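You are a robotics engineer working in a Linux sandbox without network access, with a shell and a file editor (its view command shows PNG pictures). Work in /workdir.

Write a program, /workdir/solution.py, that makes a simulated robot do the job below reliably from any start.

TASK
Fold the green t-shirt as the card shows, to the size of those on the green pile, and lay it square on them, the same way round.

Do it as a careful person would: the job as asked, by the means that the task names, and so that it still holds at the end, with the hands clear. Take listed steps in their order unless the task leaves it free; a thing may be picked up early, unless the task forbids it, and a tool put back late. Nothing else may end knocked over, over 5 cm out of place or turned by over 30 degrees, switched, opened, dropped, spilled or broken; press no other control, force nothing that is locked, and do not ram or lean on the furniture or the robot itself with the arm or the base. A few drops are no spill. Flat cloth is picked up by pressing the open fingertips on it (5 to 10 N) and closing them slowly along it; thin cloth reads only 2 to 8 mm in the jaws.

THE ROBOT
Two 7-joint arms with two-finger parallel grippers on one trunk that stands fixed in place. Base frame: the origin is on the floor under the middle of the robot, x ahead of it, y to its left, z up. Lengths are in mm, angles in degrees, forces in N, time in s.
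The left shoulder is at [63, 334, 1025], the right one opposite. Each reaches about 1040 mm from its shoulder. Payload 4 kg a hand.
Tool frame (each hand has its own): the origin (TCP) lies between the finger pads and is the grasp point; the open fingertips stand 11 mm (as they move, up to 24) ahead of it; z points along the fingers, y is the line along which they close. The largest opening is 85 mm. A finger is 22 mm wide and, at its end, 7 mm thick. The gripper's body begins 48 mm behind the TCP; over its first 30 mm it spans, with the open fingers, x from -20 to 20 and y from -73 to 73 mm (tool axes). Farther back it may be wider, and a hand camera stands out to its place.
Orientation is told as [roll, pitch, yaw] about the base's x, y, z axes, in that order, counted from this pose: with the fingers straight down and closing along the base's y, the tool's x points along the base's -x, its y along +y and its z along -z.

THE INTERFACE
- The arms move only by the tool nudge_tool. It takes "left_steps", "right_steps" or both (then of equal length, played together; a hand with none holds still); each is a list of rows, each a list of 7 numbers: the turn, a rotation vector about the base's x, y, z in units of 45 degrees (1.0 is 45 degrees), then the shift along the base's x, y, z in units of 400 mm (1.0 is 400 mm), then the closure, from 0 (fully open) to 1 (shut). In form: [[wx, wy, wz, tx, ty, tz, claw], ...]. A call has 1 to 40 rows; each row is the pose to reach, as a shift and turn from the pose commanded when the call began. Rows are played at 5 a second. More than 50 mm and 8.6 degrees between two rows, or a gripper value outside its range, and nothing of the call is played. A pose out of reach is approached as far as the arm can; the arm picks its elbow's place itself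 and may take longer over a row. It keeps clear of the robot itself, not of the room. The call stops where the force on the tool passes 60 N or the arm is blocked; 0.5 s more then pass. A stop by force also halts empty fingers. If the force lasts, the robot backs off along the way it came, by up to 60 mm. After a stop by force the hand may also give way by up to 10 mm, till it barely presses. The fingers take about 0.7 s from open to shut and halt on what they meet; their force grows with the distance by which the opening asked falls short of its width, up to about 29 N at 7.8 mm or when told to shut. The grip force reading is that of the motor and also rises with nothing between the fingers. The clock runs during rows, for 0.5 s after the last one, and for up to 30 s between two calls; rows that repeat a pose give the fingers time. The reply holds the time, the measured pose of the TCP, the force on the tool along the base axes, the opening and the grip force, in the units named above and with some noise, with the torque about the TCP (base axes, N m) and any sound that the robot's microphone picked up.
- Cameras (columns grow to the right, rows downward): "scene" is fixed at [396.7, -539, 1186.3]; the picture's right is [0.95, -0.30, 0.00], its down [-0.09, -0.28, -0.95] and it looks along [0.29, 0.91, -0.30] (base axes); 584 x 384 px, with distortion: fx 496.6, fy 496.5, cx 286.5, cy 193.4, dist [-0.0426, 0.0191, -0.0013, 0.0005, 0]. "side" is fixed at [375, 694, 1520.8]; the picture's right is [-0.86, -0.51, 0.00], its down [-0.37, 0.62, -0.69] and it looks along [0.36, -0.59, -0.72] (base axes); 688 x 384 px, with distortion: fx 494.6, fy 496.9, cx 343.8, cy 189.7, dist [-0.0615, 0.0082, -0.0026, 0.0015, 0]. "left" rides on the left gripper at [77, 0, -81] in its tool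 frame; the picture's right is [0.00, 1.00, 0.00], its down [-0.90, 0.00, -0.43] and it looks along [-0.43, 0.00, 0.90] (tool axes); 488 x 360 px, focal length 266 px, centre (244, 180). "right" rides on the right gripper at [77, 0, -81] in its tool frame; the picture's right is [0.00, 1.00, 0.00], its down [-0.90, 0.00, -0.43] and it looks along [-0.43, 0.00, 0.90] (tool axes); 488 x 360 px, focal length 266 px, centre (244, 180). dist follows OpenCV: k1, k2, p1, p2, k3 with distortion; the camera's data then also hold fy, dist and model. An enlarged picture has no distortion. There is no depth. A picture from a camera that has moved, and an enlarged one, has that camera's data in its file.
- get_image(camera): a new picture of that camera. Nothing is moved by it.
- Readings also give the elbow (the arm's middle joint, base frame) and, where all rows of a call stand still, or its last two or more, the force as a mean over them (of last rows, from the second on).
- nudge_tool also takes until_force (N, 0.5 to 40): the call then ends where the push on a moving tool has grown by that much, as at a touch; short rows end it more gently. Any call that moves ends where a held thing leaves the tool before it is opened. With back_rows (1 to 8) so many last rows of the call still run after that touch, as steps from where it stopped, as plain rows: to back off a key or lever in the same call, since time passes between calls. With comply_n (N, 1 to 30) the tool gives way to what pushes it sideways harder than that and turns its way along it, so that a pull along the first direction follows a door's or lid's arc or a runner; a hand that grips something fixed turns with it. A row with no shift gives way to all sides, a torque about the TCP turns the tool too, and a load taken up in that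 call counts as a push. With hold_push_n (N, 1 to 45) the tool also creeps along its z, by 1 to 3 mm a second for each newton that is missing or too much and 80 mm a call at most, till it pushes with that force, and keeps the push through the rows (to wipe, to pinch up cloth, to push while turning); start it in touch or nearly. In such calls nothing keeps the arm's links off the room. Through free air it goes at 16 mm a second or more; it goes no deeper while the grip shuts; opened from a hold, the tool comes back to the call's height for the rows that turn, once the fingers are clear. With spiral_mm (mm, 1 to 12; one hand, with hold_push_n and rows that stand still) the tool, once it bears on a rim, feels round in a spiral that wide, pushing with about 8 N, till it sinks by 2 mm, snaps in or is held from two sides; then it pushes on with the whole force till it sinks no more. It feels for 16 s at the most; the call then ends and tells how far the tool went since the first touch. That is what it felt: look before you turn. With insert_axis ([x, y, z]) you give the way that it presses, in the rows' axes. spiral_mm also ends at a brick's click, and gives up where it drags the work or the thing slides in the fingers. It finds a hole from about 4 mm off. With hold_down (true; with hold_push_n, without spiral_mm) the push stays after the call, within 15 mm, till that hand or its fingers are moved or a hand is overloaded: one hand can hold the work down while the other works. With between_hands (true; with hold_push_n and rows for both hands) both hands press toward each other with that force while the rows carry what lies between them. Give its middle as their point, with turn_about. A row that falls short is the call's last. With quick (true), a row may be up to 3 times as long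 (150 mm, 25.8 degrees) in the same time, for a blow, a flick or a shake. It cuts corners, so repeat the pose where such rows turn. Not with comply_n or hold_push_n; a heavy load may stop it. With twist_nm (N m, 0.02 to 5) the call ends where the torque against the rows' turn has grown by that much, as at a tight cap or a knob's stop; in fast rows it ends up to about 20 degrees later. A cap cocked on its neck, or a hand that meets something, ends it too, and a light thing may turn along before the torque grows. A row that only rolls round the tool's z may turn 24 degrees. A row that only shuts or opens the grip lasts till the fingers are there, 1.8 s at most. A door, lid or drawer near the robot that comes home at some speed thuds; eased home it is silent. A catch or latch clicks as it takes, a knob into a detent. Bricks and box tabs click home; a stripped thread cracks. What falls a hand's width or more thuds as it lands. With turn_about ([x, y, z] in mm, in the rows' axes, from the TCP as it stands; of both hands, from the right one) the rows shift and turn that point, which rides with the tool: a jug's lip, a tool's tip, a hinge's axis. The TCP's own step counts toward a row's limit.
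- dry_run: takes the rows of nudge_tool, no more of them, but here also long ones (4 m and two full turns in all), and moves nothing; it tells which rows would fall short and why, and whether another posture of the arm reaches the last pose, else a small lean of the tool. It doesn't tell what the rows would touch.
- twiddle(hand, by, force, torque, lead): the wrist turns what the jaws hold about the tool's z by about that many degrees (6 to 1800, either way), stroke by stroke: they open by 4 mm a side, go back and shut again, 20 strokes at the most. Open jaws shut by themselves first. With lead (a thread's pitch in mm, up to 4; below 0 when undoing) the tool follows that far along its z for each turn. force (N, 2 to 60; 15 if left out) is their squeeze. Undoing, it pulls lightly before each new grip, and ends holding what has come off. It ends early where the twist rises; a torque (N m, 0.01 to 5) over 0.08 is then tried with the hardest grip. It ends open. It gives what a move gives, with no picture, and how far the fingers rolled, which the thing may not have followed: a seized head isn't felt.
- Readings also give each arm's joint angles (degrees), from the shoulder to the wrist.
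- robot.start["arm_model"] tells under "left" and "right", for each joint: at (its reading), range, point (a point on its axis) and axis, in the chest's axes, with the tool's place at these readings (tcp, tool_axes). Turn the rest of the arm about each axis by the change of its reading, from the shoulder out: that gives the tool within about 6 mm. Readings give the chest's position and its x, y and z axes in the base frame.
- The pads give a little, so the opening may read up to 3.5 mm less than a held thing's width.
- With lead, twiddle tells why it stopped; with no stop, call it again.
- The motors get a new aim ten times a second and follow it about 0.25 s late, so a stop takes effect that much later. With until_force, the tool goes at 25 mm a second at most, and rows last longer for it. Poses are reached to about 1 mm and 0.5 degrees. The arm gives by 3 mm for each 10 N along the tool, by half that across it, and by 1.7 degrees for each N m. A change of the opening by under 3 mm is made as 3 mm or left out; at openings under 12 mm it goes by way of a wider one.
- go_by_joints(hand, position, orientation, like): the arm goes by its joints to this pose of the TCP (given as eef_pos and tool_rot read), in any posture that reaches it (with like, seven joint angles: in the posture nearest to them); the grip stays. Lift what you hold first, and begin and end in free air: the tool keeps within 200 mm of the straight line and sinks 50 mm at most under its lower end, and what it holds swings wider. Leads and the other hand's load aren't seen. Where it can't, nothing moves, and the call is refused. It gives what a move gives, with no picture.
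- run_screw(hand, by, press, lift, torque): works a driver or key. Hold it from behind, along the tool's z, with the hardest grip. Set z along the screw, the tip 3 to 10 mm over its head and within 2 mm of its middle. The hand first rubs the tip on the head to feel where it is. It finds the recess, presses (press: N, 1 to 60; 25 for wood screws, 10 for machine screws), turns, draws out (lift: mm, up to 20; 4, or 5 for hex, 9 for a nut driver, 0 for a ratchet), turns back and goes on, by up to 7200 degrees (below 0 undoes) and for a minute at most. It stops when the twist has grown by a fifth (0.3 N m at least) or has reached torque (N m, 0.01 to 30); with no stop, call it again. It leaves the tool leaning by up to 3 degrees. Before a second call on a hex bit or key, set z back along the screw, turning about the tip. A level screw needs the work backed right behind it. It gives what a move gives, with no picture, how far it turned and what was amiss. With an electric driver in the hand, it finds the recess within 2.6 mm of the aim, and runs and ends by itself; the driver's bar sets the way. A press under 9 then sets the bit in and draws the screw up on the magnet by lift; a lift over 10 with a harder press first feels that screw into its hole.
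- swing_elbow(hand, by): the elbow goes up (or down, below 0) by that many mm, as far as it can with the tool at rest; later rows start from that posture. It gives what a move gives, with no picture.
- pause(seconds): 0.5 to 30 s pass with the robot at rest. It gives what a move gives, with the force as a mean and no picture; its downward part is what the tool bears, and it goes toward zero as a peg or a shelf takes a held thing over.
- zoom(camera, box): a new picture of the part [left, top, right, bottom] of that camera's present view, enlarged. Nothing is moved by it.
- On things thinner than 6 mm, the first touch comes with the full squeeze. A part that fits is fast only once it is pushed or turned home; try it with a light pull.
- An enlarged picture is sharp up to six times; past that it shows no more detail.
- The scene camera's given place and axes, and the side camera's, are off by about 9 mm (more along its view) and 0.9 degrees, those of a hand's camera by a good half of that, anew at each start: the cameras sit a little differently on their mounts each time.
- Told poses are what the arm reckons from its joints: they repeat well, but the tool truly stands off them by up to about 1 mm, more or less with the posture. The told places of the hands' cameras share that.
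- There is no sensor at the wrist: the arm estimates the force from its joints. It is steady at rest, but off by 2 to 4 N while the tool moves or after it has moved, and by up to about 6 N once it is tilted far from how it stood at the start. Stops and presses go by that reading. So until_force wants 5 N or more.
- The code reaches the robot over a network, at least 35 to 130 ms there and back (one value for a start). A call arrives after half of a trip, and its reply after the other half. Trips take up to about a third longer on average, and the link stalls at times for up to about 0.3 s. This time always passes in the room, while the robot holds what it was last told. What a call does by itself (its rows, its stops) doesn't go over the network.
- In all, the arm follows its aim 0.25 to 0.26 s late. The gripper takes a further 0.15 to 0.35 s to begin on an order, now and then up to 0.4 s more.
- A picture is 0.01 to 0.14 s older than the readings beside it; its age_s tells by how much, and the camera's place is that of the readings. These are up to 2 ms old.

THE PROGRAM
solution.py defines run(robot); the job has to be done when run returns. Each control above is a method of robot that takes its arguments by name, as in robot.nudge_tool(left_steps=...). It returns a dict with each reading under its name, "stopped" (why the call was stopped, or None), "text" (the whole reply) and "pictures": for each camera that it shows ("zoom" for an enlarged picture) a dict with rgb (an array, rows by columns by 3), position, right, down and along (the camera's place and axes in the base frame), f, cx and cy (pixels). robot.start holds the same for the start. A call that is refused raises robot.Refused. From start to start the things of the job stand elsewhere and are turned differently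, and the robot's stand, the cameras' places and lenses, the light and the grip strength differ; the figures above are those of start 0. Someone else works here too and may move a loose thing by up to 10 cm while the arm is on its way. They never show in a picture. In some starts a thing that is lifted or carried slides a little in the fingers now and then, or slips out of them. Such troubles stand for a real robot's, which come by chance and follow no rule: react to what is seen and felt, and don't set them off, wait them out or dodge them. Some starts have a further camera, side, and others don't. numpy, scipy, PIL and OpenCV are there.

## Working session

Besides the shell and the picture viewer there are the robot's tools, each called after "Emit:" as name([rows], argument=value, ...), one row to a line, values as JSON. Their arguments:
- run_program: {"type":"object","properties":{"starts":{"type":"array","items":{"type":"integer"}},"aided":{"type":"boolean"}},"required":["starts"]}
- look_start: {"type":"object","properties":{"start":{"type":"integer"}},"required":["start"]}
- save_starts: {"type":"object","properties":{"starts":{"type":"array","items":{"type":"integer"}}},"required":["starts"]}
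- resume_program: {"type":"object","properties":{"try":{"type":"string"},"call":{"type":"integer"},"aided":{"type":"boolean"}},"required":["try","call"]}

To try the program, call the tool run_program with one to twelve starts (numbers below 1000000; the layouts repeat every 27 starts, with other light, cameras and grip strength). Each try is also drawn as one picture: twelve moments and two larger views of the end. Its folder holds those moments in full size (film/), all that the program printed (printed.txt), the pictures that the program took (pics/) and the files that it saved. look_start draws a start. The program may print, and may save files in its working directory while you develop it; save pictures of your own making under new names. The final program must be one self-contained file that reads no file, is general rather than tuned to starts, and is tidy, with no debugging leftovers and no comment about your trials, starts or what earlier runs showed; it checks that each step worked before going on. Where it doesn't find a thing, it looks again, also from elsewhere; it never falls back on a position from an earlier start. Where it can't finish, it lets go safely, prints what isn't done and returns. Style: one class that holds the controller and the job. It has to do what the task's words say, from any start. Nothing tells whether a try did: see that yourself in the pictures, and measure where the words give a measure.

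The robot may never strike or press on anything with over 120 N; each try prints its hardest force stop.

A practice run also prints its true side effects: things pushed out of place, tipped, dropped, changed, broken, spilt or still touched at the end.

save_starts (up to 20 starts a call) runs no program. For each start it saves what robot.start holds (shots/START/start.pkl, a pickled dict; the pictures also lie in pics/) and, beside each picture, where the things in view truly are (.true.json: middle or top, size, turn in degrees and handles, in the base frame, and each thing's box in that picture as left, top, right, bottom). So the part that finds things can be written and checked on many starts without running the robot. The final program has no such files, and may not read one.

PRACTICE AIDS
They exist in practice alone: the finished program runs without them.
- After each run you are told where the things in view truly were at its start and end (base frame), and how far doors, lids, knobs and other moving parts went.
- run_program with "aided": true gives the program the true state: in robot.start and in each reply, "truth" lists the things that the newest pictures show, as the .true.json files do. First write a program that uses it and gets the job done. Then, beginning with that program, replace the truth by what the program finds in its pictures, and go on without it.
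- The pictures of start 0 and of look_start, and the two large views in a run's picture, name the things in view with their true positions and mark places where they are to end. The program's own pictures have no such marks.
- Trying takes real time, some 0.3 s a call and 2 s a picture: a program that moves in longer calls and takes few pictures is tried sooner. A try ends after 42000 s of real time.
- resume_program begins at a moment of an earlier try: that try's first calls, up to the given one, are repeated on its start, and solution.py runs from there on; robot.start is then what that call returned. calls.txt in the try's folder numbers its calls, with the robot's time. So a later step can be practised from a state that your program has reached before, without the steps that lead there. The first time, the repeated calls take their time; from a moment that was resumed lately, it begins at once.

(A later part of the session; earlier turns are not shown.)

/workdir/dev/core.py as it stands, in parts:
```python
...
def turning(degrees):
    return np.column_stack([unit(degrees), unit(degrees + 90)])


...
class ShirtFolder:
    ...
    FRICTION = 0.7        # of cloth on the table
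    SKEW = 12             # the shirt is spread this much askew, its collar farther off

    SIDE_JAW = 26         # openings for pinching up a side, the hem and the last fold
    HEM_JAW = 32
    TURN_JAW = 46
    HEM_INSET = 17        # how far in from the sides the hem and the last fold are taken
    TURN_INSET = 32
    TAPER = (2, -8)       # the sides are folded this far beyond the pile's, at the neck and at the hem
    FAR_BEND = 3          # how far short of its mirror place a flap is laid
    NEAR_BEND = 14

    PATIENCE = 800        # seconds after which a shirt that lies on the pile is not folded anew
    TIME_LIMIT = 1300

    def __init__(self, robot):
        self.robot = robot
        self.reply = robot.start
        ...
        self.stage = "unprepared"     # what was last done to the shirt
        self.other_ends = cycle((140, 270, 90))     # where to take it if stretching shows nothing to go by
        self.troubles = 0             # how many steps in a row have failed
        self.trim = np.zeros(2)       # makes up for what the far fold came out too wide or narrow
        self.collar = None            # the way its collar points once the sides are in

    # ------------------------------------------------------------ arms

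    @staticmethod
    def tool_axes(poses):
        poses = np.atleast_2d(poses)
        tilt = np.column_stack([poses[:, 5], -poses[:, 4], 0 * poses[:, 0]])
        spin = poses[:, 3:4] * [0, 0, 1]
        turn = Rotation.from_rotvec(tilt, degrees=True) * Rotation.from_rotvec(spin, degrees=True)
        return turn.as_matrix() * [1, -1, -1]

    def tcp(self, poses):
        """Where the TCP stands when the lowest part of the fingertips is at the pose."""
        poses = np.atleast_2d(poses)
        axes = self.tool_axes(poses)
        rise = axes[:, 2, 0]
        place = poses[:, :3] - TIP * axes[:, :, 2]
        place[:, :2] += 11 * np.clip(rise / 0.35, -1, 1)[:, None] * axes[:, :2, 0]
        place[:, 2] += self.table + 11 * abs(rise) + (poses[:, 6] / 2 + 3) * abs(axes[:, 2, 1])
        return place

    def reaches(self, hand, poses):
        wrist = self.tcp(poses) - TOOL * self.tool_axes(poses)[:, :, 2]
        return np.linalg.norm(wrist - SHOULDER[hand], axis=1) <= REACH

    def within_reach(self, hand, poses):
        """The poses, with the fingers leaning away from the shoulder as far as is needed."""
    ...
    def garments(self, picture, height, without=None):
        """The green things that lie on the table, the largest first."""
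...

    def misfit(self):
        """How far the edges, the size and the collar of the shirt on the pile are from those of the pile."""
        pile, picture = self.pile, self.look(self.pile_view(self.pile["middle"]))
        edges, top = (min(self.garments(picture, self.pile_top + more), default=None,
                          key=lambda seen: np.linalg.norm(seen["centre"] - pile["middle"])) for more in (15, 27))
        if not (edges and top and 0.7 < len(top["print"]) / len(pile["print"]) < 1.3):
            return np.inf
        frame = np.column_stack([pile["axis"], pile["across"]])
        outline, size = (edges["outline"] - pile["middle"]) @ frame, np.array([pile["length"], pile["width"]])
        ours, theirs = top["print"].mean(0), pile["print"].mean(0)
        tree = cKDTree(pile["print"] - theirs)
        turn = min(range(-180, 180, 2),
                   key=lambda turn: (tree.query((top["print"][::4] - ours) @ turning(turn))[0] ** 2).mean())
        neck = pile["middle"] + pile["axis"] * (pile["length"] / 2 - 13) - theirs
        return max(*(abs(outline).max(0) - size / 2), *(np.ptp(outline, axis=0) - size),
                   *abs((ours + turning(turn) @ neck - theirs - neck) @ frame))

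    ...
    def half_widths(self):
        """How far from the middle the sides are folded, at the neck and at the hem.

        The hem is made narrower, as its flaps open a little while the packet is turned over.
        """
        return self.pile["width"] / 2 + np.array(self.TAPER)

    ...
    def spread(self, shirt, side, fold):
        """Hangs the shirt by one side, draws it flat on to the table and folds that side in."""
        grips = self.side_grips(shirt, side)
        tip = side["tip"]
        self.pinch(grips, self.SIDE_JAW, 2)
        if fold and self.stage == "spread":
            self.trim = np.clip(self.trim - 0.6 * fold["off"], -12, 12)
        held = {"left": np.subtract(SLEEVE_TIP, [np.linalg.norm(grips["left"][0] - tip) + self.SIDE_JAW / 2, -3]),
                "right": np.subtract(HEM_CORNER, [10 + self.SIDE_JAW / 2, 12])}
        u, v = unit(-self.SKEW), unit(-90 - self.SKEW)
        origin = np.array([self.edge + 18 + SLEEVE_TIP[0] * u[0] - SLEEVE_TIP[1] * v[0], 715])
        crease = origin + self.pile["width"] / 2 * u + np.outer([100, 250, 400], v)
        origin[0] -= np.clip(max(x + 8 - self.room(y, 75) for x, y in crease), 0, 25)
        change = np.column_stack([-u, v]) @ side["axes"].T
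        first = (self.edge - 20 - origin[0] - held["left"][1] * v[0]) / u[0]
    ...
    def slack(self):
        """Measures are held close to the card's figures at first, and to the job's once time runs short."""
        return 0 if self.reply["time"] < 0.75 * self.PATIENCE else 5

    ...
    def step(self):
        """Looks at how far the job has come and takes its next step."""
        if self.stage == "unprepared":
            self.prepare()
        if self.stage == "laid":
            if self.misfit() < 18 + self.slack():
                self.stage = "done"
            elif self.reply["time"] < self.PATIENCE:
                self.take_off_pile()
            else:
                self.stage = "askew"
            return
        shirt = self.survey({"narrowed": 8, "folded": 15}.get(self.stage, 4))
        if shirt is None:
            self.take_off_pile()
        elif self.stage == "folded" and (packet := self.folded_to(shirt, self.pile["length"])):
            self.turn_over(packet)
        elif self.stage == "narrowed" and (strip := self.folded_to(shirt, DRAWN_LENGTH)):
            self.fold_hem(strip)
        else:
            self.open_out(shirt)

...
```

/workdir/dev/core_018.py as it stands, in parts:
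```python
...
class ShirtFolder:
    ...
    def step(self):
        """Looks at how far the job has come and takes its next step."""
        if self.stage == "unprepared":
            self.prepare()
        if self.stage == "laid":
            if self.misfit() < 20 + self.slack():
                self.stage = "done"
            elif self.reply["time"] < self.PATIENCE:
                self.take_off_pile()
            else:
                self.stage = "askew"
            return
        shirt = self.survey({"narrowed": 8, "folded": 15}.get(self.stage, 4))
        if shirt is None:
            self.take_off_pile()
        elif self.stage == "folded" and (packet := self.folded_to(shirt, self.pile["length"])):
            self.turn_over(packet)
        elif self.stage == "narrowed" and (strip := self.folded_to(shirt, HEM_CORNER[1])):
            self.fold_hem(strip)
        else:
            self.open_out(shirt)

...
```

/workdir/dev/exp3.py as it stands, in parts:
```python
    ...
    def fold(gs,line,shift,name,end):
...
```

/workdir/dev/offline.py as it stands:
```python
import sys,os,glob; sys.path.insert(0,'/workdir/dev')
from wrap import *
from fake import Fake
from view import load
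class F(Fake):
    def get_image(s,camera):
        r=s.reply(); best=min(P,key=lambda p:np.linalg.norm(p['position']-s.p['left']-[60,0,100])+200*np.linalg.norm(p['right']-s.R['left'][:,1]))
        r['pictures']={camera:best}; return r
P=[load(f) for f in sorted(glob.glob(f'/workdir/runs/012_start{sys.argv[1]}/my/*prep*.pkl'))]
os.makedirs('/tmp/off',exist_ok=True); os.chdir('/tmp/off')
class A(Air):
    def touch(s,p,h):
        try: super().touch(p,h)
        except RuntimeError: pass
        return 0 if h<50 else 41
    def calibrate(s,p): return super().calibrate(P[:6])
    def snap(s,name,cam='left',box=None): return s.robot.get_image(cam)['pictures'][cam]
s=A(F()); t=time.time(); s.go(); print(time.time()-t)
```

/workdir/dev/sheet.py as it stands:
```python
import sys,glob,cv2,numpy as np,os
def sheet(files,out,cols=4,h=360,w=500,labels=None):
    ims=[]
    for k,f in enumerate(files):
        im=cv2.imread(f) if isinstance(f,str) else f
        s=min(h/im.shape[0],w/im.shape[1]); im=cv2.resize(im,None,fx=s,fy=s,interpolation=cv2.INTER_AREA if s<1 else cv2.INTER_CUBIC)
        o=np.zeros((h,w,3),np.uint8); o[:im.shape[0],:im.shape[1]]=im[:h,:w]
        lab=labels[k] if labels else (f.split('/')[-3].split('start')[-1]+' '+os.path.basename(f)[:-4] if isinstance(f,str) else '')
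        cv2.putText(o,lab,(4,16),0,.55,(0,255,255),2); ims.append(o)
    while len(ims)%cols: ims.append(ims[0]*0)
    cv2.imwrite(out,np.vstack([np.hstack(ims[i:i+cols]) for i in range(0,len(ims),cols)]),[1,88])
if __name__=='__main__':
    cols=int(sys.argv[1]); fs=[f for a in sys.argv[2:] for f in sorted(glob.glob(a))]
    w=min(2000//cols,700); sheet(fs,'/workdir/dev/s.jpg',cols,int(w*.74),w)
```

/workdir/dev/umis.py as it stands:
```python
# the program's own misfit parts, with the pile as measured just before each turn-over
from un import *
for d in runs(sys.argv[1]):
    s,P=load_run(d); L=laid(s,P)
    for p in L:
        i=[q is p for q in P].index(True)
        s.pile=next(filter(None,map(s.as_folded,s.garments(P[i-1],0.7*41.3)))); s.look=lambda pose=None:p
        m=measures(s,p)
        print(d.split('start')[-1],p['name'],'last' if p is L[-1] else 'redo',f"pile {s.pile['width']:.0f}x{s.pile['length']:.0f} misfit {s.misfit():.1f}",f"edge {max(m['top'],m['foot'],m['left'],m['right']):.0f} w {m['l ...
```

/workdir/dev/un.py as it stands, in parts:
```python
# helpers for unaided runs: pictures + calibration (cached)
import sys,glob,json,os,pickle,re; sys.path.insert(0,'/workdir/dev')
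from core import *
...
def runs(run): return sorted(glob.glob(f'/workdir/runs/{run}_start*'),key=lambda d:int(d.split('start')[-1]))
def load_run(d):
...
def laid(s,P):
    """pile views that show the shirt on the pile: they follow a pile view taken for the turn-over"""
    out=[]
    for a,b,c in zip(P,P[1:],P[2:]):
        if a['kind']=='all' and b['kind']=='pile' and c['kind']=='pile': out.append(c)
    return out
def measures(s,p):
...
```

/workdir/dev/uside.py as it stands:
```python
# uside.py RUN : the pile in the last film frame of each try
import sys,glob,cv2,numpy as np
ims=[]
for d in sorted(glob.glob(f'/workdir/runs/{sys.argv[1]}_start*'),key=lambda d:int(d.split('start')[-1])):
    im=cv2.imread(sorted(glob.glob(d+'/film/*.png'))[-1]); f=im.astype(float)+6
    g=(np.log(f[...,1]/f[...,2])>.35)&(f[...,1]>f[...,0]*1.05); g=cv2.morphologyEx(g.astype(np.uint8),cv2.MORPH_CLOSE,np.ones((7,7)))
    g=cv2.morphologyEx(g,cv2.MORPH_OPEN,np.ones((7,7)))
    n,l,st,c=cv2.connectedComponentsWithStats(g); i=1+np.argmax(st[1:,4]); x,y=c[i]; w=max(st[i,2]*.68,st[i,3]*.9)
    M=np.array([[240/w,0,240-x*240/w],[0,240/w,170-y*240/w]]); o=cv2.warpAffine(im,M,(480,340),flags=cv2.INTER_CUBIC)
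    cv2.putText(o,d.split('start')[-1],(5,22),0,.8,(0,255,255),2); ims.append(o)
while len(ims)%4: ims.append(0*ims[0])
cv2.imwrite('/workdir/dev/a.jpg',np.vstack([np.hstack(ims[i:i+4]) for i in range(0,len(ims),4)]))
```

```bash
cd /workdir/dev; cat > /tmp/t.py <<'E'
import sys; sys.path.insert(0,'/workdir/dev')
from un import *
d='/workdir/runs/021_start68'; s,P=load_run(d); p=laid(s,P)[0]; i=[q is p for q in P].index(True)
print([ (q['name'],q['kind']) for q in P[i-3:i+4]], s.mount)
rng=np.random.default_rng(0); m0=s.mount.copy()
for t in range(14):
    s.pile_top=41.3+rng.normal()*1.2; s.mount=m0+rng.normal(size=6)*[.05,.05,.05,.4,.4,.4]
    s.pile=next(filter(None,map(s.as_folded,s.garments(P[i-1],0.7*s.pile_top)))); s.look=lambda pose=None:p
    m=measures(s,p); print(round(s.pile_top,1),round(s.misfit(),1),{a:round(b) for a,b in m.items()})
E
python3 /tmp/t.py; sed -n 88,104p /workdir/runs/021_start68/calls.txt; ls /workdir/runs/021_start68/pics | sed -n '/^1[12]/p' | grep left.png
```

```text
[('101', 'other'), ('106', 'all'), ('109', 'pile'), ('122', 'pile'), ('134', 'pile'), ('138', 'all'), ('151', 'all')] [ 0.15335689  0.20934892  0.10824736 -5.67103434 -1.19799768 -3.25745856]
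41.5 98.1 {'top': -2, 'foot': 1, 'left': 9, 'right': 1, 'turn': 52, 'neck_a': -51, 'neck_s': 98, 'ratio': 95}
42.4 100.3 {'top': -1, 'foot': 1, 'left': 9, 'right': 1, 'turn': 54, 'neck_a': -54, 'neck_s': 100, 'ratio': 95}
39.8 95.3 {'top': -1, 'foot': 2, 'left': 9, 'right': 1, 'turn': 50, 'neck_a': -47, 'neck_s': 95, 'ratio': 97}
42.9 98.1 {'top': -2, 'foot': 1, 'left': 9, 'right': 1, 'turn': 52, 'neck_a': -50, 'neck_s': 98, 'ratio': 96}
40.8 100.8 {'top': -1, 'foot': 1, 'left': 9, 'right': 2, 'turn': 54, 'neck_a': -54, 'neck_s': 101, 'ratio': 97}
41.7 16.0 {'top': -2, 'foot': 1, 'left': 9, 'right': 2, 'turn': -4, 'neck_a': -1, 'neck_s': -16, 'ratio': 96}
42.9 97.6 {'top': -1, 'foot': 1, 'left': 9, 'right': 1, 'turn': 52, 'neck_a': -50, 'neck_s': 98, 'ratio': 95}
42.9 100.4 {'top': -1, 'foot': 1, 'left': 9, 'right': 1, 'turn': 54, 'neck_a': -54, 'neck_s': 100, 'ratio': 96}
41.8 100.3 {'top': -1, 'foot': 1, 'left': 9, 'right': 1, 'turn': 54, 'neck_a': -54, 'neck_s': 100, 'ratio': 95}
40.7 98.3 {'top': -1, 'foot': 1, 'left': 9, 'right': 1, 'turn': 52, 'neck_a': -51, 'neck_s': 98, 'ratio': 96}
41.4 100.9 {'top': -1, 'foot': 1, 'left': 9, 'right': 1, 'turn': 54, 'neck_a': -54, 'neck_s': 101, 'ratio': 96}
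42.4 101.0 {'top': -2, 'foot': 1, 'left': 9, 'right': 1, 'turn': 54, 'neck_a': -54, 'neck_s': 101, 'ratio': 96}
39.8 101.0 {'top': -1, 'foot': 2, 'left': 9, 'right': 2, 'turn': 54, 'neck_a': -54, 'neck_s': 101, 'ratio': 96}
43.2 98.1 {'top': -2, 'foot': 1, 'left': 9, 'right': 1, 'turn': 52, 'neck_a': -51, 'neck_s': 98, 'ratio': 95}
88 243.1 s nudge_tool
89 248.7 s nudge_tool
90 251.7 s nudge_tool
91 253.9 s nudge_tool
92 255.3 s nudge_tool
93 259.3 s nudge_tool
94 264.1 s go_by_joints
95 264.2 s get_image
96 266.7 s nudge_tool
97 267.7 s nudge_tool
98 272.8 s nudge_tool
99 273.8 s nudge_tool
100 275.6 s nudge_tool
101 281.9 s nudge_tool
102 283.3 s nudge_tool
103 284.7 s nudge_tool
104 289.4 s nudge_tool
122_left.png
```

```bash
cd /workdir/dev; cat > /tmp/t.py <<'E'
import sys; sys.path.insert(0,'/workdir/dev')
from un import *
for d in runs('021')+runs('018'):
    s,P=load_run(d); L=laid(s,P)
    for p in L:
        i=[q is p for q in P].index(True)
        pile=next(filter(None,map(s.as_folded,s.garments(P[i-1],0.7*41.3))))
        top=min(s.garments(p,41.3+27),key=lambda g:np.linalg.norm(g['centre']-pile['middle']))
        a=top['print']-top['print'].mean(0); b=pile['print']-pile['print'].mean(0); ta,tb=cKDTree(a),cKDTree(b)
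        T=np.arange(-180,180,2)
        one=np.array([(tb.query(a[::4]@turning(t))[0]**2).mean() for t in T]); two=np.array([(ta.query(b[::4]@turning(-t))[0]**2).mean() for t in T])
        def rep(c): j=c.argmin(); return f"{T[j]:4d} {np.sqrt(c[j]):.1f} other {np.sqrt(c[abs(T-T[j])>25].min()):.1f}"
        print(d.split('start')[-1],p['name'],len(a),len(b),'one',rep(one),'| two',rep(one+two))
E
python3 /tmp/t.py
```

```text
63 121 2108 2146 one    6 2.2 other 7.1 | two    6 2.6 other 9.2
63 200 2061 2145 one    0 2.8 other 7.1 | two    0 3.4 other 9.4
63 330 1987 2159 one    2 2.5 other 7.4 | two    2 3.3 other 9.8
64 122 1921 2007 one    6 3.2 other 7.0 | two    6 3.9 other 9.5
64 201 1836 2008 one    0 2.7 other 6.8 | two    0 3.5 other 9.1
64 276 1899 2018 one    4 2.8 other 7.2 | two    4 3.6 other 9.7
65 123 2085 2118 one    2 3.0 other 7.2 | two    2 3.8 other 9.5
66 257 1959 2123 one    4 4.1 other 6.2 | two    4 5.3 other 9.5
67 122 1984 1937 one    2 3.5 other 7.3 | two    0 3.9 other 9.1
67 304 1804 1916 one   -4 5.0 other 6.4 | two   -4 6.0 other 8.0
67 377 1852 1936 one   -2 4.7 other 5.8 | two   -2 5.8 other 8.7
68 122 1846 1925 one   -2 6.1 other 6.3 | two   -4 7.4 other 8.7
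68 200 2020 1935 one    0 6.0 other 7.3 | two    0 7.1 other 8.9
69 143 1959 2105 one    0 3.1 other 6.8 | two   -2 3.9 other 9.1
70 121 2025 2080 one    0 3.0 other 7.6 | two    0 3.6 other 9.7
70 202 1952 2079 one    2 2.9 other 7.0 | two    2 3.7 other 9.5
71 188 1993 2137 one    2 3.1 other 6.8 | two    2 4.0 other 9.9
71 361 2143 2138 one    0 3.2 other 7.5 | two    0 3.9 other 9.4
72 186 1967 2003 one    2 3.8 other 7.4 | two    2 4.5 other 8.8
72 280 1941 1996 one    4 4.5 other 7.2 | two    4 5.2 other 8.7
73 122 2120 2164 one   -2 2.8 other 7.3 | two    0 3.4 other 9.1
73 241 2005 2163 one    2 3.3 other 6.5 | two    2 4.2 other 9.4
73 317 1953 2166 one   -2 3.2 other 6.9 | two   -2 4.3 other 9.9
73 406 2088 2162 one    0 2.5 other 6.8 | two   -2 3.1 other 9.3
74 121 1974 2000 one   -2 5.3 other 6.3 | two   -2 6.4 other 8.9
74 200 2078 2006 one    0 4.0 other 7.7 | two   -2 4.7 other 9.4
39 121 1918 2081 one    0 4.0 other 6.9 | two    0 5.0 other 9.2
40 120 1905 2075 one   -2 3.3 other 6.3 | two   -4 4.2 other 9.0
40 195 1946 2088 one   -4 2.9 other 7.3 | two   -4 3.7 other 9.5
41 120 2074 2192 one    0 2.7 other 7.3 | two   -2 3.5 other 9.4
42 121 1978 2095 one    2 2.9 other 7.2 | two    0 3.6 other 9.5
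43 171 2055 2211 one   -4 4.5 other 7.1 | two   -4 5.5 other 9.5
44 121 1896 2096 one   -6 3.6 other 6.8 | two   -6 4.5 other 9.6
45 119 1972 2136 one    0 3.1 other 7.1 | two   -2 3.8 other 9.7
46 228 1854 2059 one   -4 3.4 other 5.6 | two   -6 4.5 other 8.5
46 298 2002 2066 one    2 3.0 other 7.3 | two    2 3.7 other 9.6
47 192 2044 2145 one    0 3.1 other 6.8 | two    0 4.0 other 8.7
48 120 2048 2107 one    4 2.8 other 7.0 | two    4 3.5 other 9.5
49 165 1873 2154 one   -6 2.4 other 6.9 | two   -6 3.1 other 9.5
49 258 1854 2045 one    0 3.0 other 7.2 | two    0 3.8 other 9.8
50 121 2022 2149 one    8 2.4 other 7.1 | two    8 3.1 other 9.2
50 195 1934 2150 one    4 3.4 other 6.9 | two    4 4.3 other 9.7
```

```bash
cd /workdir; python3 - <<'E'
p='dev/core.py'; s=open(p).read()
def rep(a,b):
    global s
    assert s.count(a)==1,(s.count(a),a); s=s.replace(a,b)
rep('''    TAPER = (2, -8)       # the sides are folded this far beyond the pile's, at the neck and at the hem
''','''    TAPER = (1, 10)       # the sides are folded this far inside the pile's, at the neck and at the hem
''')
rep('''        The hem is made narrower, as its flaps open a little while the packet is turned over.
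        """
        return self.pile["width"] / 2 + np.array(self.TAPER)''','''        The shirt is made narrower than the pile, as its flaps open a little while it is turned over.
        """
        return self.pile["width"] / 2 - np.array(self.TAPER)''')
rep('self.trim - 0.6 * fold["off"], -12, 12)','self.trim - 0.3 * fold["off"], -10, 10)')
rep('''    def misfit(self):
        """How far the edges, the size and the collar of the shirt on the pile are from those of the pile."""
''','''    @staticmethod
    def compare(ours, theirs):
        """The turn of one print against another, and how far their shapes differ."""
        ours, theirs = ours - ours.mean(0), theirs - theirs.mean(0)
        ways = (cKDTree(theirs), ours[::4], 1), (cKDTree(ours), theirs[::4], -1)
        gaps = {turn: sum((tree.query(points @ turning(sense * turn))[0] ** 2).mean() for tree, points, sense in ways)
                for turn in range(-180, 180, 2)}
        turn = min(gaps, key=gaps.get)
        return turn, np.sqrt(gaps[turn])

    def misfit(self):
        """How far the edges, the size and the collar of the shirt on the pile are from those of the pile.

        A ripple counts too: it shows as a distorted print.
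        """
''')
rep('''        tree = cKDTree(pile["print"] - theirs)
        turn = min(range(-180, 180, 2),
                   key=lambda turn: (tree.query((top["print"][::4] - ours) @ turning(turn))[0] ** 2).mean())
''','''        turn, distortion = self.compare(top["print"], pile["print"])
''')
rep('''*abs((ours + turning(turn) @ neck - theirs - neck) @ frame))''','''*abs((ours + turning(turn) @ neck - theirs - neck) @ frame), 3.2 * distortion)''')
rep('self.misfit() < 18 + self.slack()','self.misfit() < 20 + self.slack()')
open(p,'w').write(s)
E
python3 dev/offline.py 2; grep -c Traceback /tmp/off/log.txt; awk 'length>120' dev/core.py; cd dev; time python3 umis.py 021; diff core_021.py core.py
```

```text
1.720571756362915
0
63 121 redo pile 180x220 misfit 20.9 edge 15 w 21 l 11 neck 12,19 turn 6
63 200 redo pile 180x220 misfit 17.6 edge 14 w 18 l 10 neck 12,4 turn 0
63 330 last pile 180x220 misfit 20.9 edge 15 w 21 l 7 neck 8,-1 turn 2
64 122 redo pile 181x220 misfit 24.8 edge 16 w 23 l 7 neck -9,25 turn 6
64 201 redo pile 180x221 misfit 31.4 edge 20 w 31 l 2 neck 4,-7 turn 0
64 276 last pile 180x221 misfit 22.2 edge 22 w 21 l 15 neck -2,14 turn 4
65 123 last pile 180x220 misfit 17.2 edge 10 w 17 l 10 neck -0,6 turn 2
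66 257 last pile 180x220 misfit 19.3 edge 17 w 19 l 14 neck 9,8 turn 4
67 122 redo pile 179x220 misfit 19.0 edge 10 w 19 l 10 neck 11,5 turn 2
67 304 redo pile 179x219 misfit 31.7 edge 17 w 32 l 4 neck 5,-11 turn -4
67 377 last pile 179x219 misfit 21.7 edge 14 w 22 l 12 neck 12,-0 turn -2
68 122 redo pile 179x220 misfit 23.8 edge 9 w 11 l 0 neck -1,-11 turn -2
68 200 last pile 180x219 misfit 22.6 edge 9 w 12 l 7 neck 6,3 turn 0
69 143 last pile 179x218 misfit 17.1 edge 16 w 17 l 5 neck 16,-9 turn 0
70 121 redo pile 181x221 misfit 19.3 edge 13 w 19 l 1 neck 2,-11 turn 0
70 202 last pile 181x221 misfit 12.4 edge 7 w 8 l 12 neck 3,9 turn 2
71 188 redo pile 180x220 misfit 23.6 edge 19 w 19 l 8 neck 24,-1 turn 2
71 361 last pile 179x220 misfit 12.5 edge 6 w 7 l 7 neck 8,-2 turn 0
72 186 redo pile 180x220 misfit 22.1 edge 19 w 22 l 19 neck 8,12 turn 2
72 280 last pile 180x220 misfit 16.6 edge 11 w 13 l 6 neck -5,13 turn 4
73 122 redo pile 179x219 misfit 19.3 edge 19 w 18 l 6 neck 8,-10 turn -2
73 241 redo pile 179x219 misfit 24.5 edge 16 w 24 l 6 neck 5,5 turn 2
73 317 redo pile 179x219 misfit 26.8 edge 17 w 27 l 1 neck 8,-9 turn -2
73 406 last pile 179x219 misfit 20.1 edge 10 w 20 l 7 neck 10,-5 turn 0
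74 121 redo pile 179x219 misfit 23.8 edge 13 w 24 l 2 neck -8,-2 turn -2
74 200 last pile 179x219 misfit 14.9 edge 13 w 14 l 10 neck 7,-5 turn 0
84c84
<     TAPER = (2, -8)       # the sides are folded this far beyond the pile's, at the neck and at the hem
---
>     TAPER = (1, 10)       # the sides are folded this far inside the pile's, at the neck and at the hem
567a568,577
>     @staticmethod
>     def compare(ours, theirs):
>         """The turn of one print against another, and how far their shapes differ."""
>         ours, theirs = ours - ours.mean(0), theirs - theirs.mean(0)
>         ways = (cKDTree(theirs), ours[::4], 1), (cKDTree(ours), theirs[::4], -1)
>         gaps = {turn: sum((tree.query(points @ turning(sense * turn))[0] ** 2).mean() for tree, points, sense in ways)
>                 for turn in range(-180, 180, 2)}
>         turn = min(gaps, key=gaps.get)
>         return turn, np.sqrt(gaps[turn])
> 
569c579,582
<         """How far the edges, the size and the collar of the shirt on the pile are from those of the pile."""
---
>         """How far the edges, the size and the collar of the shirt on the pile are from those of the pile.
> 
>         A ripple counts too: it shows as a distorted print.
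>         """
578,580c591
<         tree = cKDTree(pile["print"] - theirs)
<         turn = min(range(-180, 180, 2),
<                    key=lambda turn: (tree.query((top["print"][::4] - ours) @ turning(turn))[0] ** 2).mean())
---
>         turn, distortion = self.compare(top["print"], pile["print"])
583c594
<                    *abs((ours + turning(turn) @ neck - theirs - neck) @ frame))
---
>                    *abs((ours + turning(turn) @ neck - theirs - neck) @ frame), 3.2 * distortion)
714c725
<         The hem is made narrower, as its flaps open a little while the packet is turned over.
---
>         The shirt is made narrower than the pile, as its flaps open a little while it is turned over.
716c727
<         return self.pile["width"] / 2 + np.array(self.TAPER)
---
>         return self.pile["width"] / 2 - np.array(self.TAPER)
742c753
<             self.trim = np.clip(self.trim - 0.6 * fold["off"], -12, 12)
---
>             self.trim = np.clip(self.trim - 0.3 * fold["off"], -10, 10)
931c942
<             if self.misfit() < 18 + self.slack():
---
>             if self.misfit() < 20 + self.slack():
real	0m15.587s
user	0m16.296s
sys	0m0.632s
```

```bash
cd /workdir; cp dev/core.py solution.py; cp dev/core.py dev/core_022.py
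```

```text
(no output)
```

Emit:
run_program(starts=[75,76,77,78,79,80,81,82,83,84,85,86], aided=false)

```text
start 75: the program ran to its end; ended at 459 s after 152 calls; force stops 0; side effects: none; picture: runs/022_start75/film.png
truly, at the start (base frame, mm): green t-shirt middle [652.0, 174.0, 766.0], its own corners (two of the hem, then the upper outer ends) [[670.0, 167.0, 741.0], [636.0, 225.0, 741.0], [614.0, 261.0, 745.0], [719.0, 101.0, 741.0]], the middle of its top edge [651.0, 289.0, 741.0], 24% lying open; folded green t-shirt middle [682.0, -129.0, 771.0], turned -83.0 degrees; folded green t-shirt middle [693.0, -120.0, 750.0], turned -86.0 degrees
truly, at the end (base frame, mm): green t-shirt middle [668.0, -126.0, 795.0], its own corners (two of the hem, then the upper outer ends) [[763.0, -93.0, 789.0], [784.0, -155.0, 791.0], [667.0, -71.0, 790.0], [709.0, -167.0, 797.0]], the middle of its top edge [780.0, -108.0, 789.0], 26% lying open; folded green t-shirt middle [682.0, -129.0, 771.0], turned -83.0 degrees; folded green t-shirt middle [693.0, -120.0, 750.0], turned -86.0 degrees
The shirt is now shaken
The shirt is now stretched
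The shirt is now shaken
The shirt is now stretched
The shirt is now shaken
The shirt is now stretched
The shirt is now spread
The shirt is now spread
The shirt is now spread
The shirt is now spread
The shirt is now narrowed
The shirt is now folded
The shirt is now laid
The shirt is now done

start 76: the program ran to its end; ended at 278 s after 95 calls; force stops 0; side effects: none; picture: runs/022_start76/film.png
truly, at the start (base frame, mm): green t-shirt middle [652.0, 174.0, 766.0], its own corners (two of the hem, then the upper outer ends) [[670.0, 167.0, 741.0], [636.0, 225.0, 741.0], [614.0, 261.0, 745.0], [719.0, 101.0, 741.0]], the middle of its top edge [652.0, 289.0, 741.0], 24% lying open; folded green t-shirt middle [641.0, -98.0, 771.0], turned -88.0 degrees; folded green t-shirt middle [651.0, -94.0, 750.0], turned -91.0 degrees
truly, at the end (base frame, mm): green t-shirt middle [630.0, -103.0, 795.0], its own corners (two of the hem, then the upper outer ends) [[726.0, -73.0, 788.0], [728.0, -142.0, 791.0], [658.0, -58.0, 802.0], [664.0, -152.0, 801.0]], the middle of its top edge [745.0, -100.0, 783.0], 26% lying open; folded green t-shirt middle [641.0, -98.0, 771.0], turned -88.0 degrees; folded green t-shirt middle [651.0, -94.0, 750.0], turned -91.0 degrees
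The shirt is now shaken
The shirt is now stretched
The shirt is now spread
The shirt is now spread
The shirt is now narrowed
The shirt is now folded
The shirt is now laid
The shirt is now done

start 77: the program ran to its end; ended at 521 s after 191 calls; force stops 0; side effects: none; picture: runs/022_start77/film.png
truly, at the start (base frame, mm): green t-shirt middle [652.0, 174.0, 766.0], its own corners (two of the hem, then the upper outer ends) [[670.0, 167.0, 741.0], [636.0, 225.0, 741.0], [614.0, 261.0, 745.0], [719.0, 101.0, 741.0]], the middle of its top edge [651.0, 289.0, 741.0], 24% lying open; folded green t-shirt middle [678.0, -59.0, 771.0], turned -83.0 degrees; folded green t-shirt middle [690.0, -49.0, 750.0], turned -86.0 degrees
truly, at the end (base frame, mm): green t-shirt middle [674.0, -60.0, 796.0], its own corners (two of the hem, then the upper outer ends) [[755.0, -18.0, 789.0], [782.0, -99.0, 792.0], [684.0, -5.0, 793.0], [736.0, -88.0, 809.0]], the middle of its top edge [790.0, -66.0, 785.0], 27% lying open; folded green t-shirt middle [678.0, -58.0, 771.0], turned -83.0 degrees; folded green t-shirt middle [690.0, -49.0, 750.0], turned -86.0 degrees
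The shirt is now shaken
The shirt is now stretched
The shirt is now shaken
The shirt is now stretched
The shirt is now spread
The shirt is now spread
The shirt is now spread
The shirt is now narrowed
The shirt is now folded
The shirt is now laid
The shirt is now shaken
The shirt is now stretched
The shirt is now spread
The shirt is now narrowed
The shirt is now folded
The shirt is now laid
The shirt is now done

start 78: the program ran to its end; ended at 316 s after 114 calls; force stops 0; side effects: none; picture: runs/022_start78/film.png
truly, at the start (base frame, mm): green t-shirt middle [652.0, 174.0, 766.0], its own corners (two of the hem, then the upper outer ends) [[670.0, 167.0, 741.0], [636.0, 225.0, 741.0], [614.0, 261.0, 745.0], [719.0, 101.0, 741.0]], the middle of its top edge [652.0, 289.0, 741.0], 24% lying open; folded green t-shirt middle [718.0, -111.0, 771.0], turned -107.0 degrees; folded green t-shirt middle [728.0, -110.0, 750.0], turned -109.0 degrees
truly, at the end (base frame, mm): green t-shirt middle [706.0, -104.0, 794.0], its own corners (two of the hem, then the upper outer ends) [[816.0, -107.0, 788.0], [806.0, -166.0, 787.0], [743.0, -54.0, 792.0], [758.0, -149.0, 802.0]], the middle of its top edge [808.0, -122.0, 790.0], 25% lying open; folded green t-shirt middle [718.0, -111.0, 771.0], turned -107.0 degrees; folded green t-shirt middle [728.0, -110.0, 750.0], turned -109.0 degrees
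The shirt is now shaken
The shirt is now stretched
The shirt is now spread
The shirt is now spread
The shirt is now spread
The shirt is now spread
The shirt is now narrowed
The shirt is now folded
The shirt is now laid
The shirt is now done

start 79: the program ran to its end; ended at 321 s after 114 calls; force stops 0; side effects: none; picture: runs/022_start79/film.png
truly, at the start (base frame, mm): green t-shirt middle [652.0, 174.0, 766.0], its own corners (two of the hem, then the upper outer ends) [[670.0, 167.0, 741.0], [636.0, 225.0, 741.0], [614.0, 261.0, 745.0], [719.0, 101.0, 741.0]], the middle of its top edge [652.0, 289.0, 741.0], 24% lying open; folded green t-shirt middle [689.0, -114.0, 771.0], turned -98.0 degrees; folded green t-shirt middle [699.0, -118.0, 750.0], turned -101.0 degrees
truly, at the end (base frame, mm): green t-shirt middle [683.0, -116.0, 796.0], its own corners (two of the hem, then the upper outer ends) [[775.0, -64.0, 784.0], [775.0, -190.0, 789.0], [725.0, -67.0, 802.0], [719.0, -177.0, 801.0]], the middle of its top edge [796.0, -133.0, 783.0], 26% lying open; folded green t-shirt middle [689.0, -114.0, 771.0], turned -98.0 degrees; folded green t-shirt middle [699.0, -118.0, 750.0], turned -101.0 degrees
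The shirt is now shaken
The shirt is now stretched
The shirt is now spread
The shirt is now spread
The shirt is now spread
The shirt is now spread
The shirt is now narrowed
The shirt is now folded
The shirt is now laid
The shirt is now done

start 80: the program ran to its end; ended at 749 s after 267 calls; force stops 0; side effects: none; picture: runs/022_start80/film.png
truly, at the start (base frame, mm): green t-shirt middle [652.0, 174.0, 766.0], its own corners (two of the hem, then the upper outer ends) [[670.0, 167.0, 741.0], [636.0, 225.0, 741.0], [614.0, 261.0, 745.0], [719.0, 101.0, 741.0]], the middle of its top edge [651.0, 289.0, 741.0], 24% lying open; folded green t-shirt middle [707.0, -69.0, 771.0], turned -101.0 degrees; folded green t-shirt middle [717.0, -71.0, 750.0], turned -104.0 degrees
truly, at the end (base frame, mm): green t-shirt middle [695.0, -66.0, 794.0], its own corners (two of the hem, then the upper outer ends) [[812.0, -49.0, 787.0], [794.0, -116.0, 789.0], [728.0, -31.0, 790.0], [719.0, -123.0, 795.0]], the middle of its top edge [803.0, -81.0, 789.0], 26% lying open; folded green t-shirt middle [707.0, -69.0, 771.0], turned -101.0 degrees; folded green t-shirt middle [717.0, -71.0, 750.0], turned -104.0 degrees
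The shirt is now shaken
The shirt is now stretched
The shirt is now spread
The shirt is now spread
The shirt is now narrowed
The shirt is now shaken
The shirt is now stretched
The shirt is now shaken
The shirt is now stretched
The shirt is now shaken
The shirt is now stretched
The shirt is now spread
The shirt is now spread
The shirt is now narrowed
The shirt is now folded
The shirt is now laid
The shirt is now shaken
The shirt is now stretched
The shirt is now spread
The shirt is now spread
The shirt is now spread
The shirt is now narrowed
The shirt is now folded
The shirt is now laid
The shirt is now done

start 81: the program ran to its end; ended at 470 s after 165 calls; force stops 0; side effects: none; picture: runs/022_start81/film.png
truly, at the start (base frame, mm): green t-shirt middle [652.0, 174.0, 766.0], its own corners (two of the hem, then the upper outer ends) [[670.0, 167.0, 741.0], [636.0, 225.0, 741.0], [614.0, 261.0, 745.0], [719.0, 101.0, 741.0]], the middle of its top edge [652.0, 289.0, 741.0], 24% lying open; folded green t-shirt middle [664.0, -128.0, 771.0], turned -84.0 degrees; folded green t-shirt middle [676.0, -120.0, 750.0], turned -87.0 degrees
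truly, at the end (base frame, mm): green t-shirt middle [650.0, -128.0, 795.0], its own corners (two of the hem, then the upper outer ends) [[752.0, -89.0, 783.0], [758.0, -148.0, 786.0], [673.0, -82.0, 790.0], [691.0, -168.0, 805.0]], the middle of its top edge [756.0, -102.0, 785.0], 25% lying open; folded green t-shirt middle [665.0, -128.0, 771.0], turned -84.0 degrees; folded green t-shirt middle [676.0, -120.0, 750.0], turned -87.0 degrees
The shirt is now shaken
The shirt is now stretched
The shirt is now spread
The shirt is now spread
The shirt is now narrowed
The shirt is now folded
The shirt is now laid
The shirt is now shaken
The shirt is now stretched
The shirt is now spread
The shirt is now narrowed
The shirt is now folded
The shirt is now laid
The shirt is now done

start 82: the program ran to its end; ended at 276 s after 95 calls; force stops 0; side effects: none; picture: runs/022_start82/film.png
truly, at the start (base frame, mm): green t-shirt middle [652.0, 174.0, 766.0], its own corners (two of the hem, then the upper outer ends) [[670.0, 167.0, 741.0], [636.0, 225.0, 741.0], [614.0, 261.0, 745.0], [719.0, 101.0, 741.0]], the middle of its top edge [652.0, 289.0, 741.0], 24% lying open; folded green t-shirt middle [646.0, -72.0, 771.0], turned -84.0 degrees; folded green t-shirt middle [658.0, -63.0, 750.0], turned -86.0 degrees
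truly, at the end (base frame, mm): green t-shirt middle [634.0, -70.0, 793.0], its own corners (two of the hem, then the upper outer ends) [[726.0, -28.0, 787.0], [756.0, -134.0, 793.0], [655.0, -13.0, 791.0], [679.0, -120.0, 800.0]], the middle of its top edge [743.0, -55.0, 785.0], 27% lying open; folded green t-shirt middle [646.0, -72.0, 771.0], turned -84.0 degrees; folded green t-shirt middle [658.0, -63.0, 750.0], turned -86.0 degrees
The shirt is now shaken
The shirt is now stretched
The shirt is now spread
The shirt is now spread
The shirt is now narrowed
The shirt is now folded
The shirt is now laid
The shirt is now done

start 83: the program ran to its end; ended at 257 s after 95 calls; force stops 0; side effects: none; picture: runs/022_start83/film.png
truly, at the start (base frame, mm): green t-shirt middle [652.0, 174.0, 766.0], its own corners (two of the hem, then the upper outer ends) [[670.0, 167.0, 741.0], [636.0, 225.0, 741.0], [614.0, 261.0, 745.0], [719.0, 101.0, 741.0]], the middle of its top edge [651.0, 289.0, 741.0], 24% lying open; folded green t-shirt middle [689.0, -125.0, 771.0], turned -75.0 degrees; folded green t-shirt middle [698.0, -113.0, 750.0], turned -77.0 degrees
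truly, at the end (base frame, mm): green t-shirt middle [675.0, -127.0, 795.0], its own corners (two of the hem, then the upper outer ends) [[747.0, -69.0, 790.0], [788.0, -132.0, 785.0], [698.0, -76.0, 798.0], [723.0, -154.0, 795.0]], the middle of its top edge [790.0, -100.0, 783.0], 27% lying open; folded green t-shirt middle [689.0, -125.0, 771.0], turned -75.0 degrees; folded green t-shirt middle [698.0, -113.0, 750.0], turned -77.0 degrees
The shirt is now shaken
The shirt is now stretched
The shirt is now spread
The shirt is now spread
The shirt is now narrowed
The shirt is now folded
The shirt is now laid
The shirt is now done

start 84: the program ran to its end; ended at 266 s after 95 calls; force stops 0; side effects: none; picture: runs/022_start84/film.png
truly, at the start (base frame, mm): green t-shirt middle [652.0, 174.0, 766.0], its own corners (two of the hem, then the upper outer ends) [[670.0, 167.0, 741.0], [636.0, 225.0, 741.0], [614.0, 261.0, 745.0], [719.0, 101.0, 741.0]], the middle of its top edge [651.0, 289.0, 741.0], 24% lying open; folded green t-shirt middle [647.0, -111.0, 771.0], turned -96.0 degrees; folded green t-shirt middle [657.0, -114.0, 750.0], turned -99.0 degrees
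truly, at the end (base frame, mm): green t-shirt middle [639.0, -106.0, 793.0], its own corners (two of the hem, then the upper outer ends) [[744.0, -53.0, 786.0], [746.0, -165.0, 787.0], [673.0, -72.0, 786.0], [675.0, -153.0, 799.0]], the middle of its top edge [750.0, -111.0, 785.0], 28% lying open; folded green t-shirt middle [647.0, -111.0, 771.0], turned -96.0 degrees; folded green t-shirt middle [657.0, -114.0, 750.0], turned -99.0 degrees
The shirt is now shaken
The shirt is now stretched
The shirt is now spread
The shirt is now spread
The shirt is now narrowed
The shirt is now folded
The shirt is now laid
The shirt is now done

start 85: the program ran to its end; ended at 273 s after 95 calls; force stops 0; side effects: none; picture: runs/022_start85/film.png
truly, at the start (base frame, mm): green t-shirt middle [652.0, 174.0, 766.0], its own corners (two of the hem, then the upper outer ends) [[670.0, 167.0, 741.0], [636.0, 225.0, 741.0], [614.0, 261.0, 745.0], [719.0, 101.0, 741.0]], the middle of its top edge [652.0, 289.0, 741.0], 24% lying open; folded green t-shirt middle [658.0, -120.0, 771.0], turned -95.0 degrees; folded green t-shirt middle [668.0, -122.0, 750.0], turned -98.0 degrees
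truly, at the end (base frame, mm): green t-shirt middle [644.0, -118.0, 794.0], its own corners (two of the hem, then the upper outer ends) [[754.0, -75.0, 787.0], [743.0, -152.0, 790.0], [680.0, -89.0, 796.0], [672.0, -166.0, 801.0]], the middle of its top edge [754.0, -116.0, 787.0], 26% lying open; folded green t-shirt middle [658.0, -120.0, 771.0], turned -95.0 degrees; folded green t-shirt middle [668.0, -122.0, 750.0], turned -98.0 degrees
The shirt is now shaken
The shirt is now stretched
The shirt is now spread
The shirt is now spread
The shirt is now narrowed
The shirt is now folded
The shirt is now laid
The shirt is now done

start 86: the program ran to its end; ended at 264 s after 95 calls; force stops 0; side effects: none; picture: runs/022_start86/film.png
truly, at the start (base frame, mm): green t-shirt middle [652.0, 174.0, 766.0], its own corners (two of the hem, then the upper outer ends) [[670.0, 167.0, 741.0], [636.0, 225.0, 741.0], [614.0, 261.0, 745.0], [719.0, 101.0, 741.0]], the middle of its top edge [652.0, 289.0, 741.0], 24% lying open; folded green t-shirt middle [734.0, -88.0, 771.0], turned -77.0 degrees
truly, at the end (base frame, mm): green t-shirt middle [717.0, -85.0, 796.0], its own corners (two of the hem, then the upper outer ends) [[802.0, -50.0, 789.0], [828.0, -117.0, 787.0], [746.0, -31.0, 794.0], [768.0, -108.0, 809.0]], the middle of its top edge [821.0, -48.0, 783.0], 26% lying open; folded green t-shirt middle [734.0, -88.0, 771.0], turned -77.0 degrees; folded green t-shirt middle [744.0, -75.0, 750.0], turned -79.0 degrees
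The shirt is now shaken
The shirt is now stretched
The shirt is now spread
The shirt is now spread
The shirt is now narrowed
The shirt is now folded
The shirt is now laid
The shirt is now done
```

```bash
cd /workdir; cmp solution.py dev/core_022.py && echo same; cd dev; python3 umis.py 022; python3 un.py 022 last > /dev/null; python3 uside.py 022
```

```text
same
75 186 last pile 180x220 misfit 12.4 edge 5 w 5 l 8 neck 0,5 turn 2
76 122 last pile 179x219 misfit 11.6 edge 7 w 3 l 7 neck 6,-3 turn 0
77 152 redo pile 180x220 misfit 31.4 edge 18 w 31 l 12 neck 17,-18 turn -4
77 229 last pile 180x220 misfit 19.3 edge 11 w 10 l 9 neck 19,-13 turn -2
78 143 last pile 179x219 misfit 18.8 edge 17 w 14 l 3 neck -7,17 turn 6
79 142 last pile 179x219 misfit 13.1 edge 10 w 6 l 9 neck 13,0 turn 0
80 220 redo pile 179x220 misfit 20.0 edge 15 w 20 l 3 neck 4,-18 turn -6
80 313 last pile 179x219 misfit 16.6 edge 6 w 9 l 2 neck -4,8 turn 2
81 122 redo pile 180x220 misfit 26.4 edge 11 w 15 l -4 neck -6,26 turn 6
81 201 last pile 180x220 misfit 18.2 edge 2 w 0 l 1 neck -0,18 turn 4
82 121 last pile 180x221 misfit 18.7 edge 13 w 19 l 3 neck -0,5 turn 0
83 123 last pile 180x221 misfit 13.8 edge 6 w 9 l 11 neck 4,-10 turn -2
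84 122 last pile 180x219 misfit 18.9 edge 15 w 19 l 12 neck 4,7 turn 2
85 123 last pile 180x221 misfit 15.2 edge 9 w 12 l 4 neck -5,20 turn 8
86 123 last pile 179x219 misfit 13.0 edge 12 w 10 l 8 neck 5,6 turn 0
```

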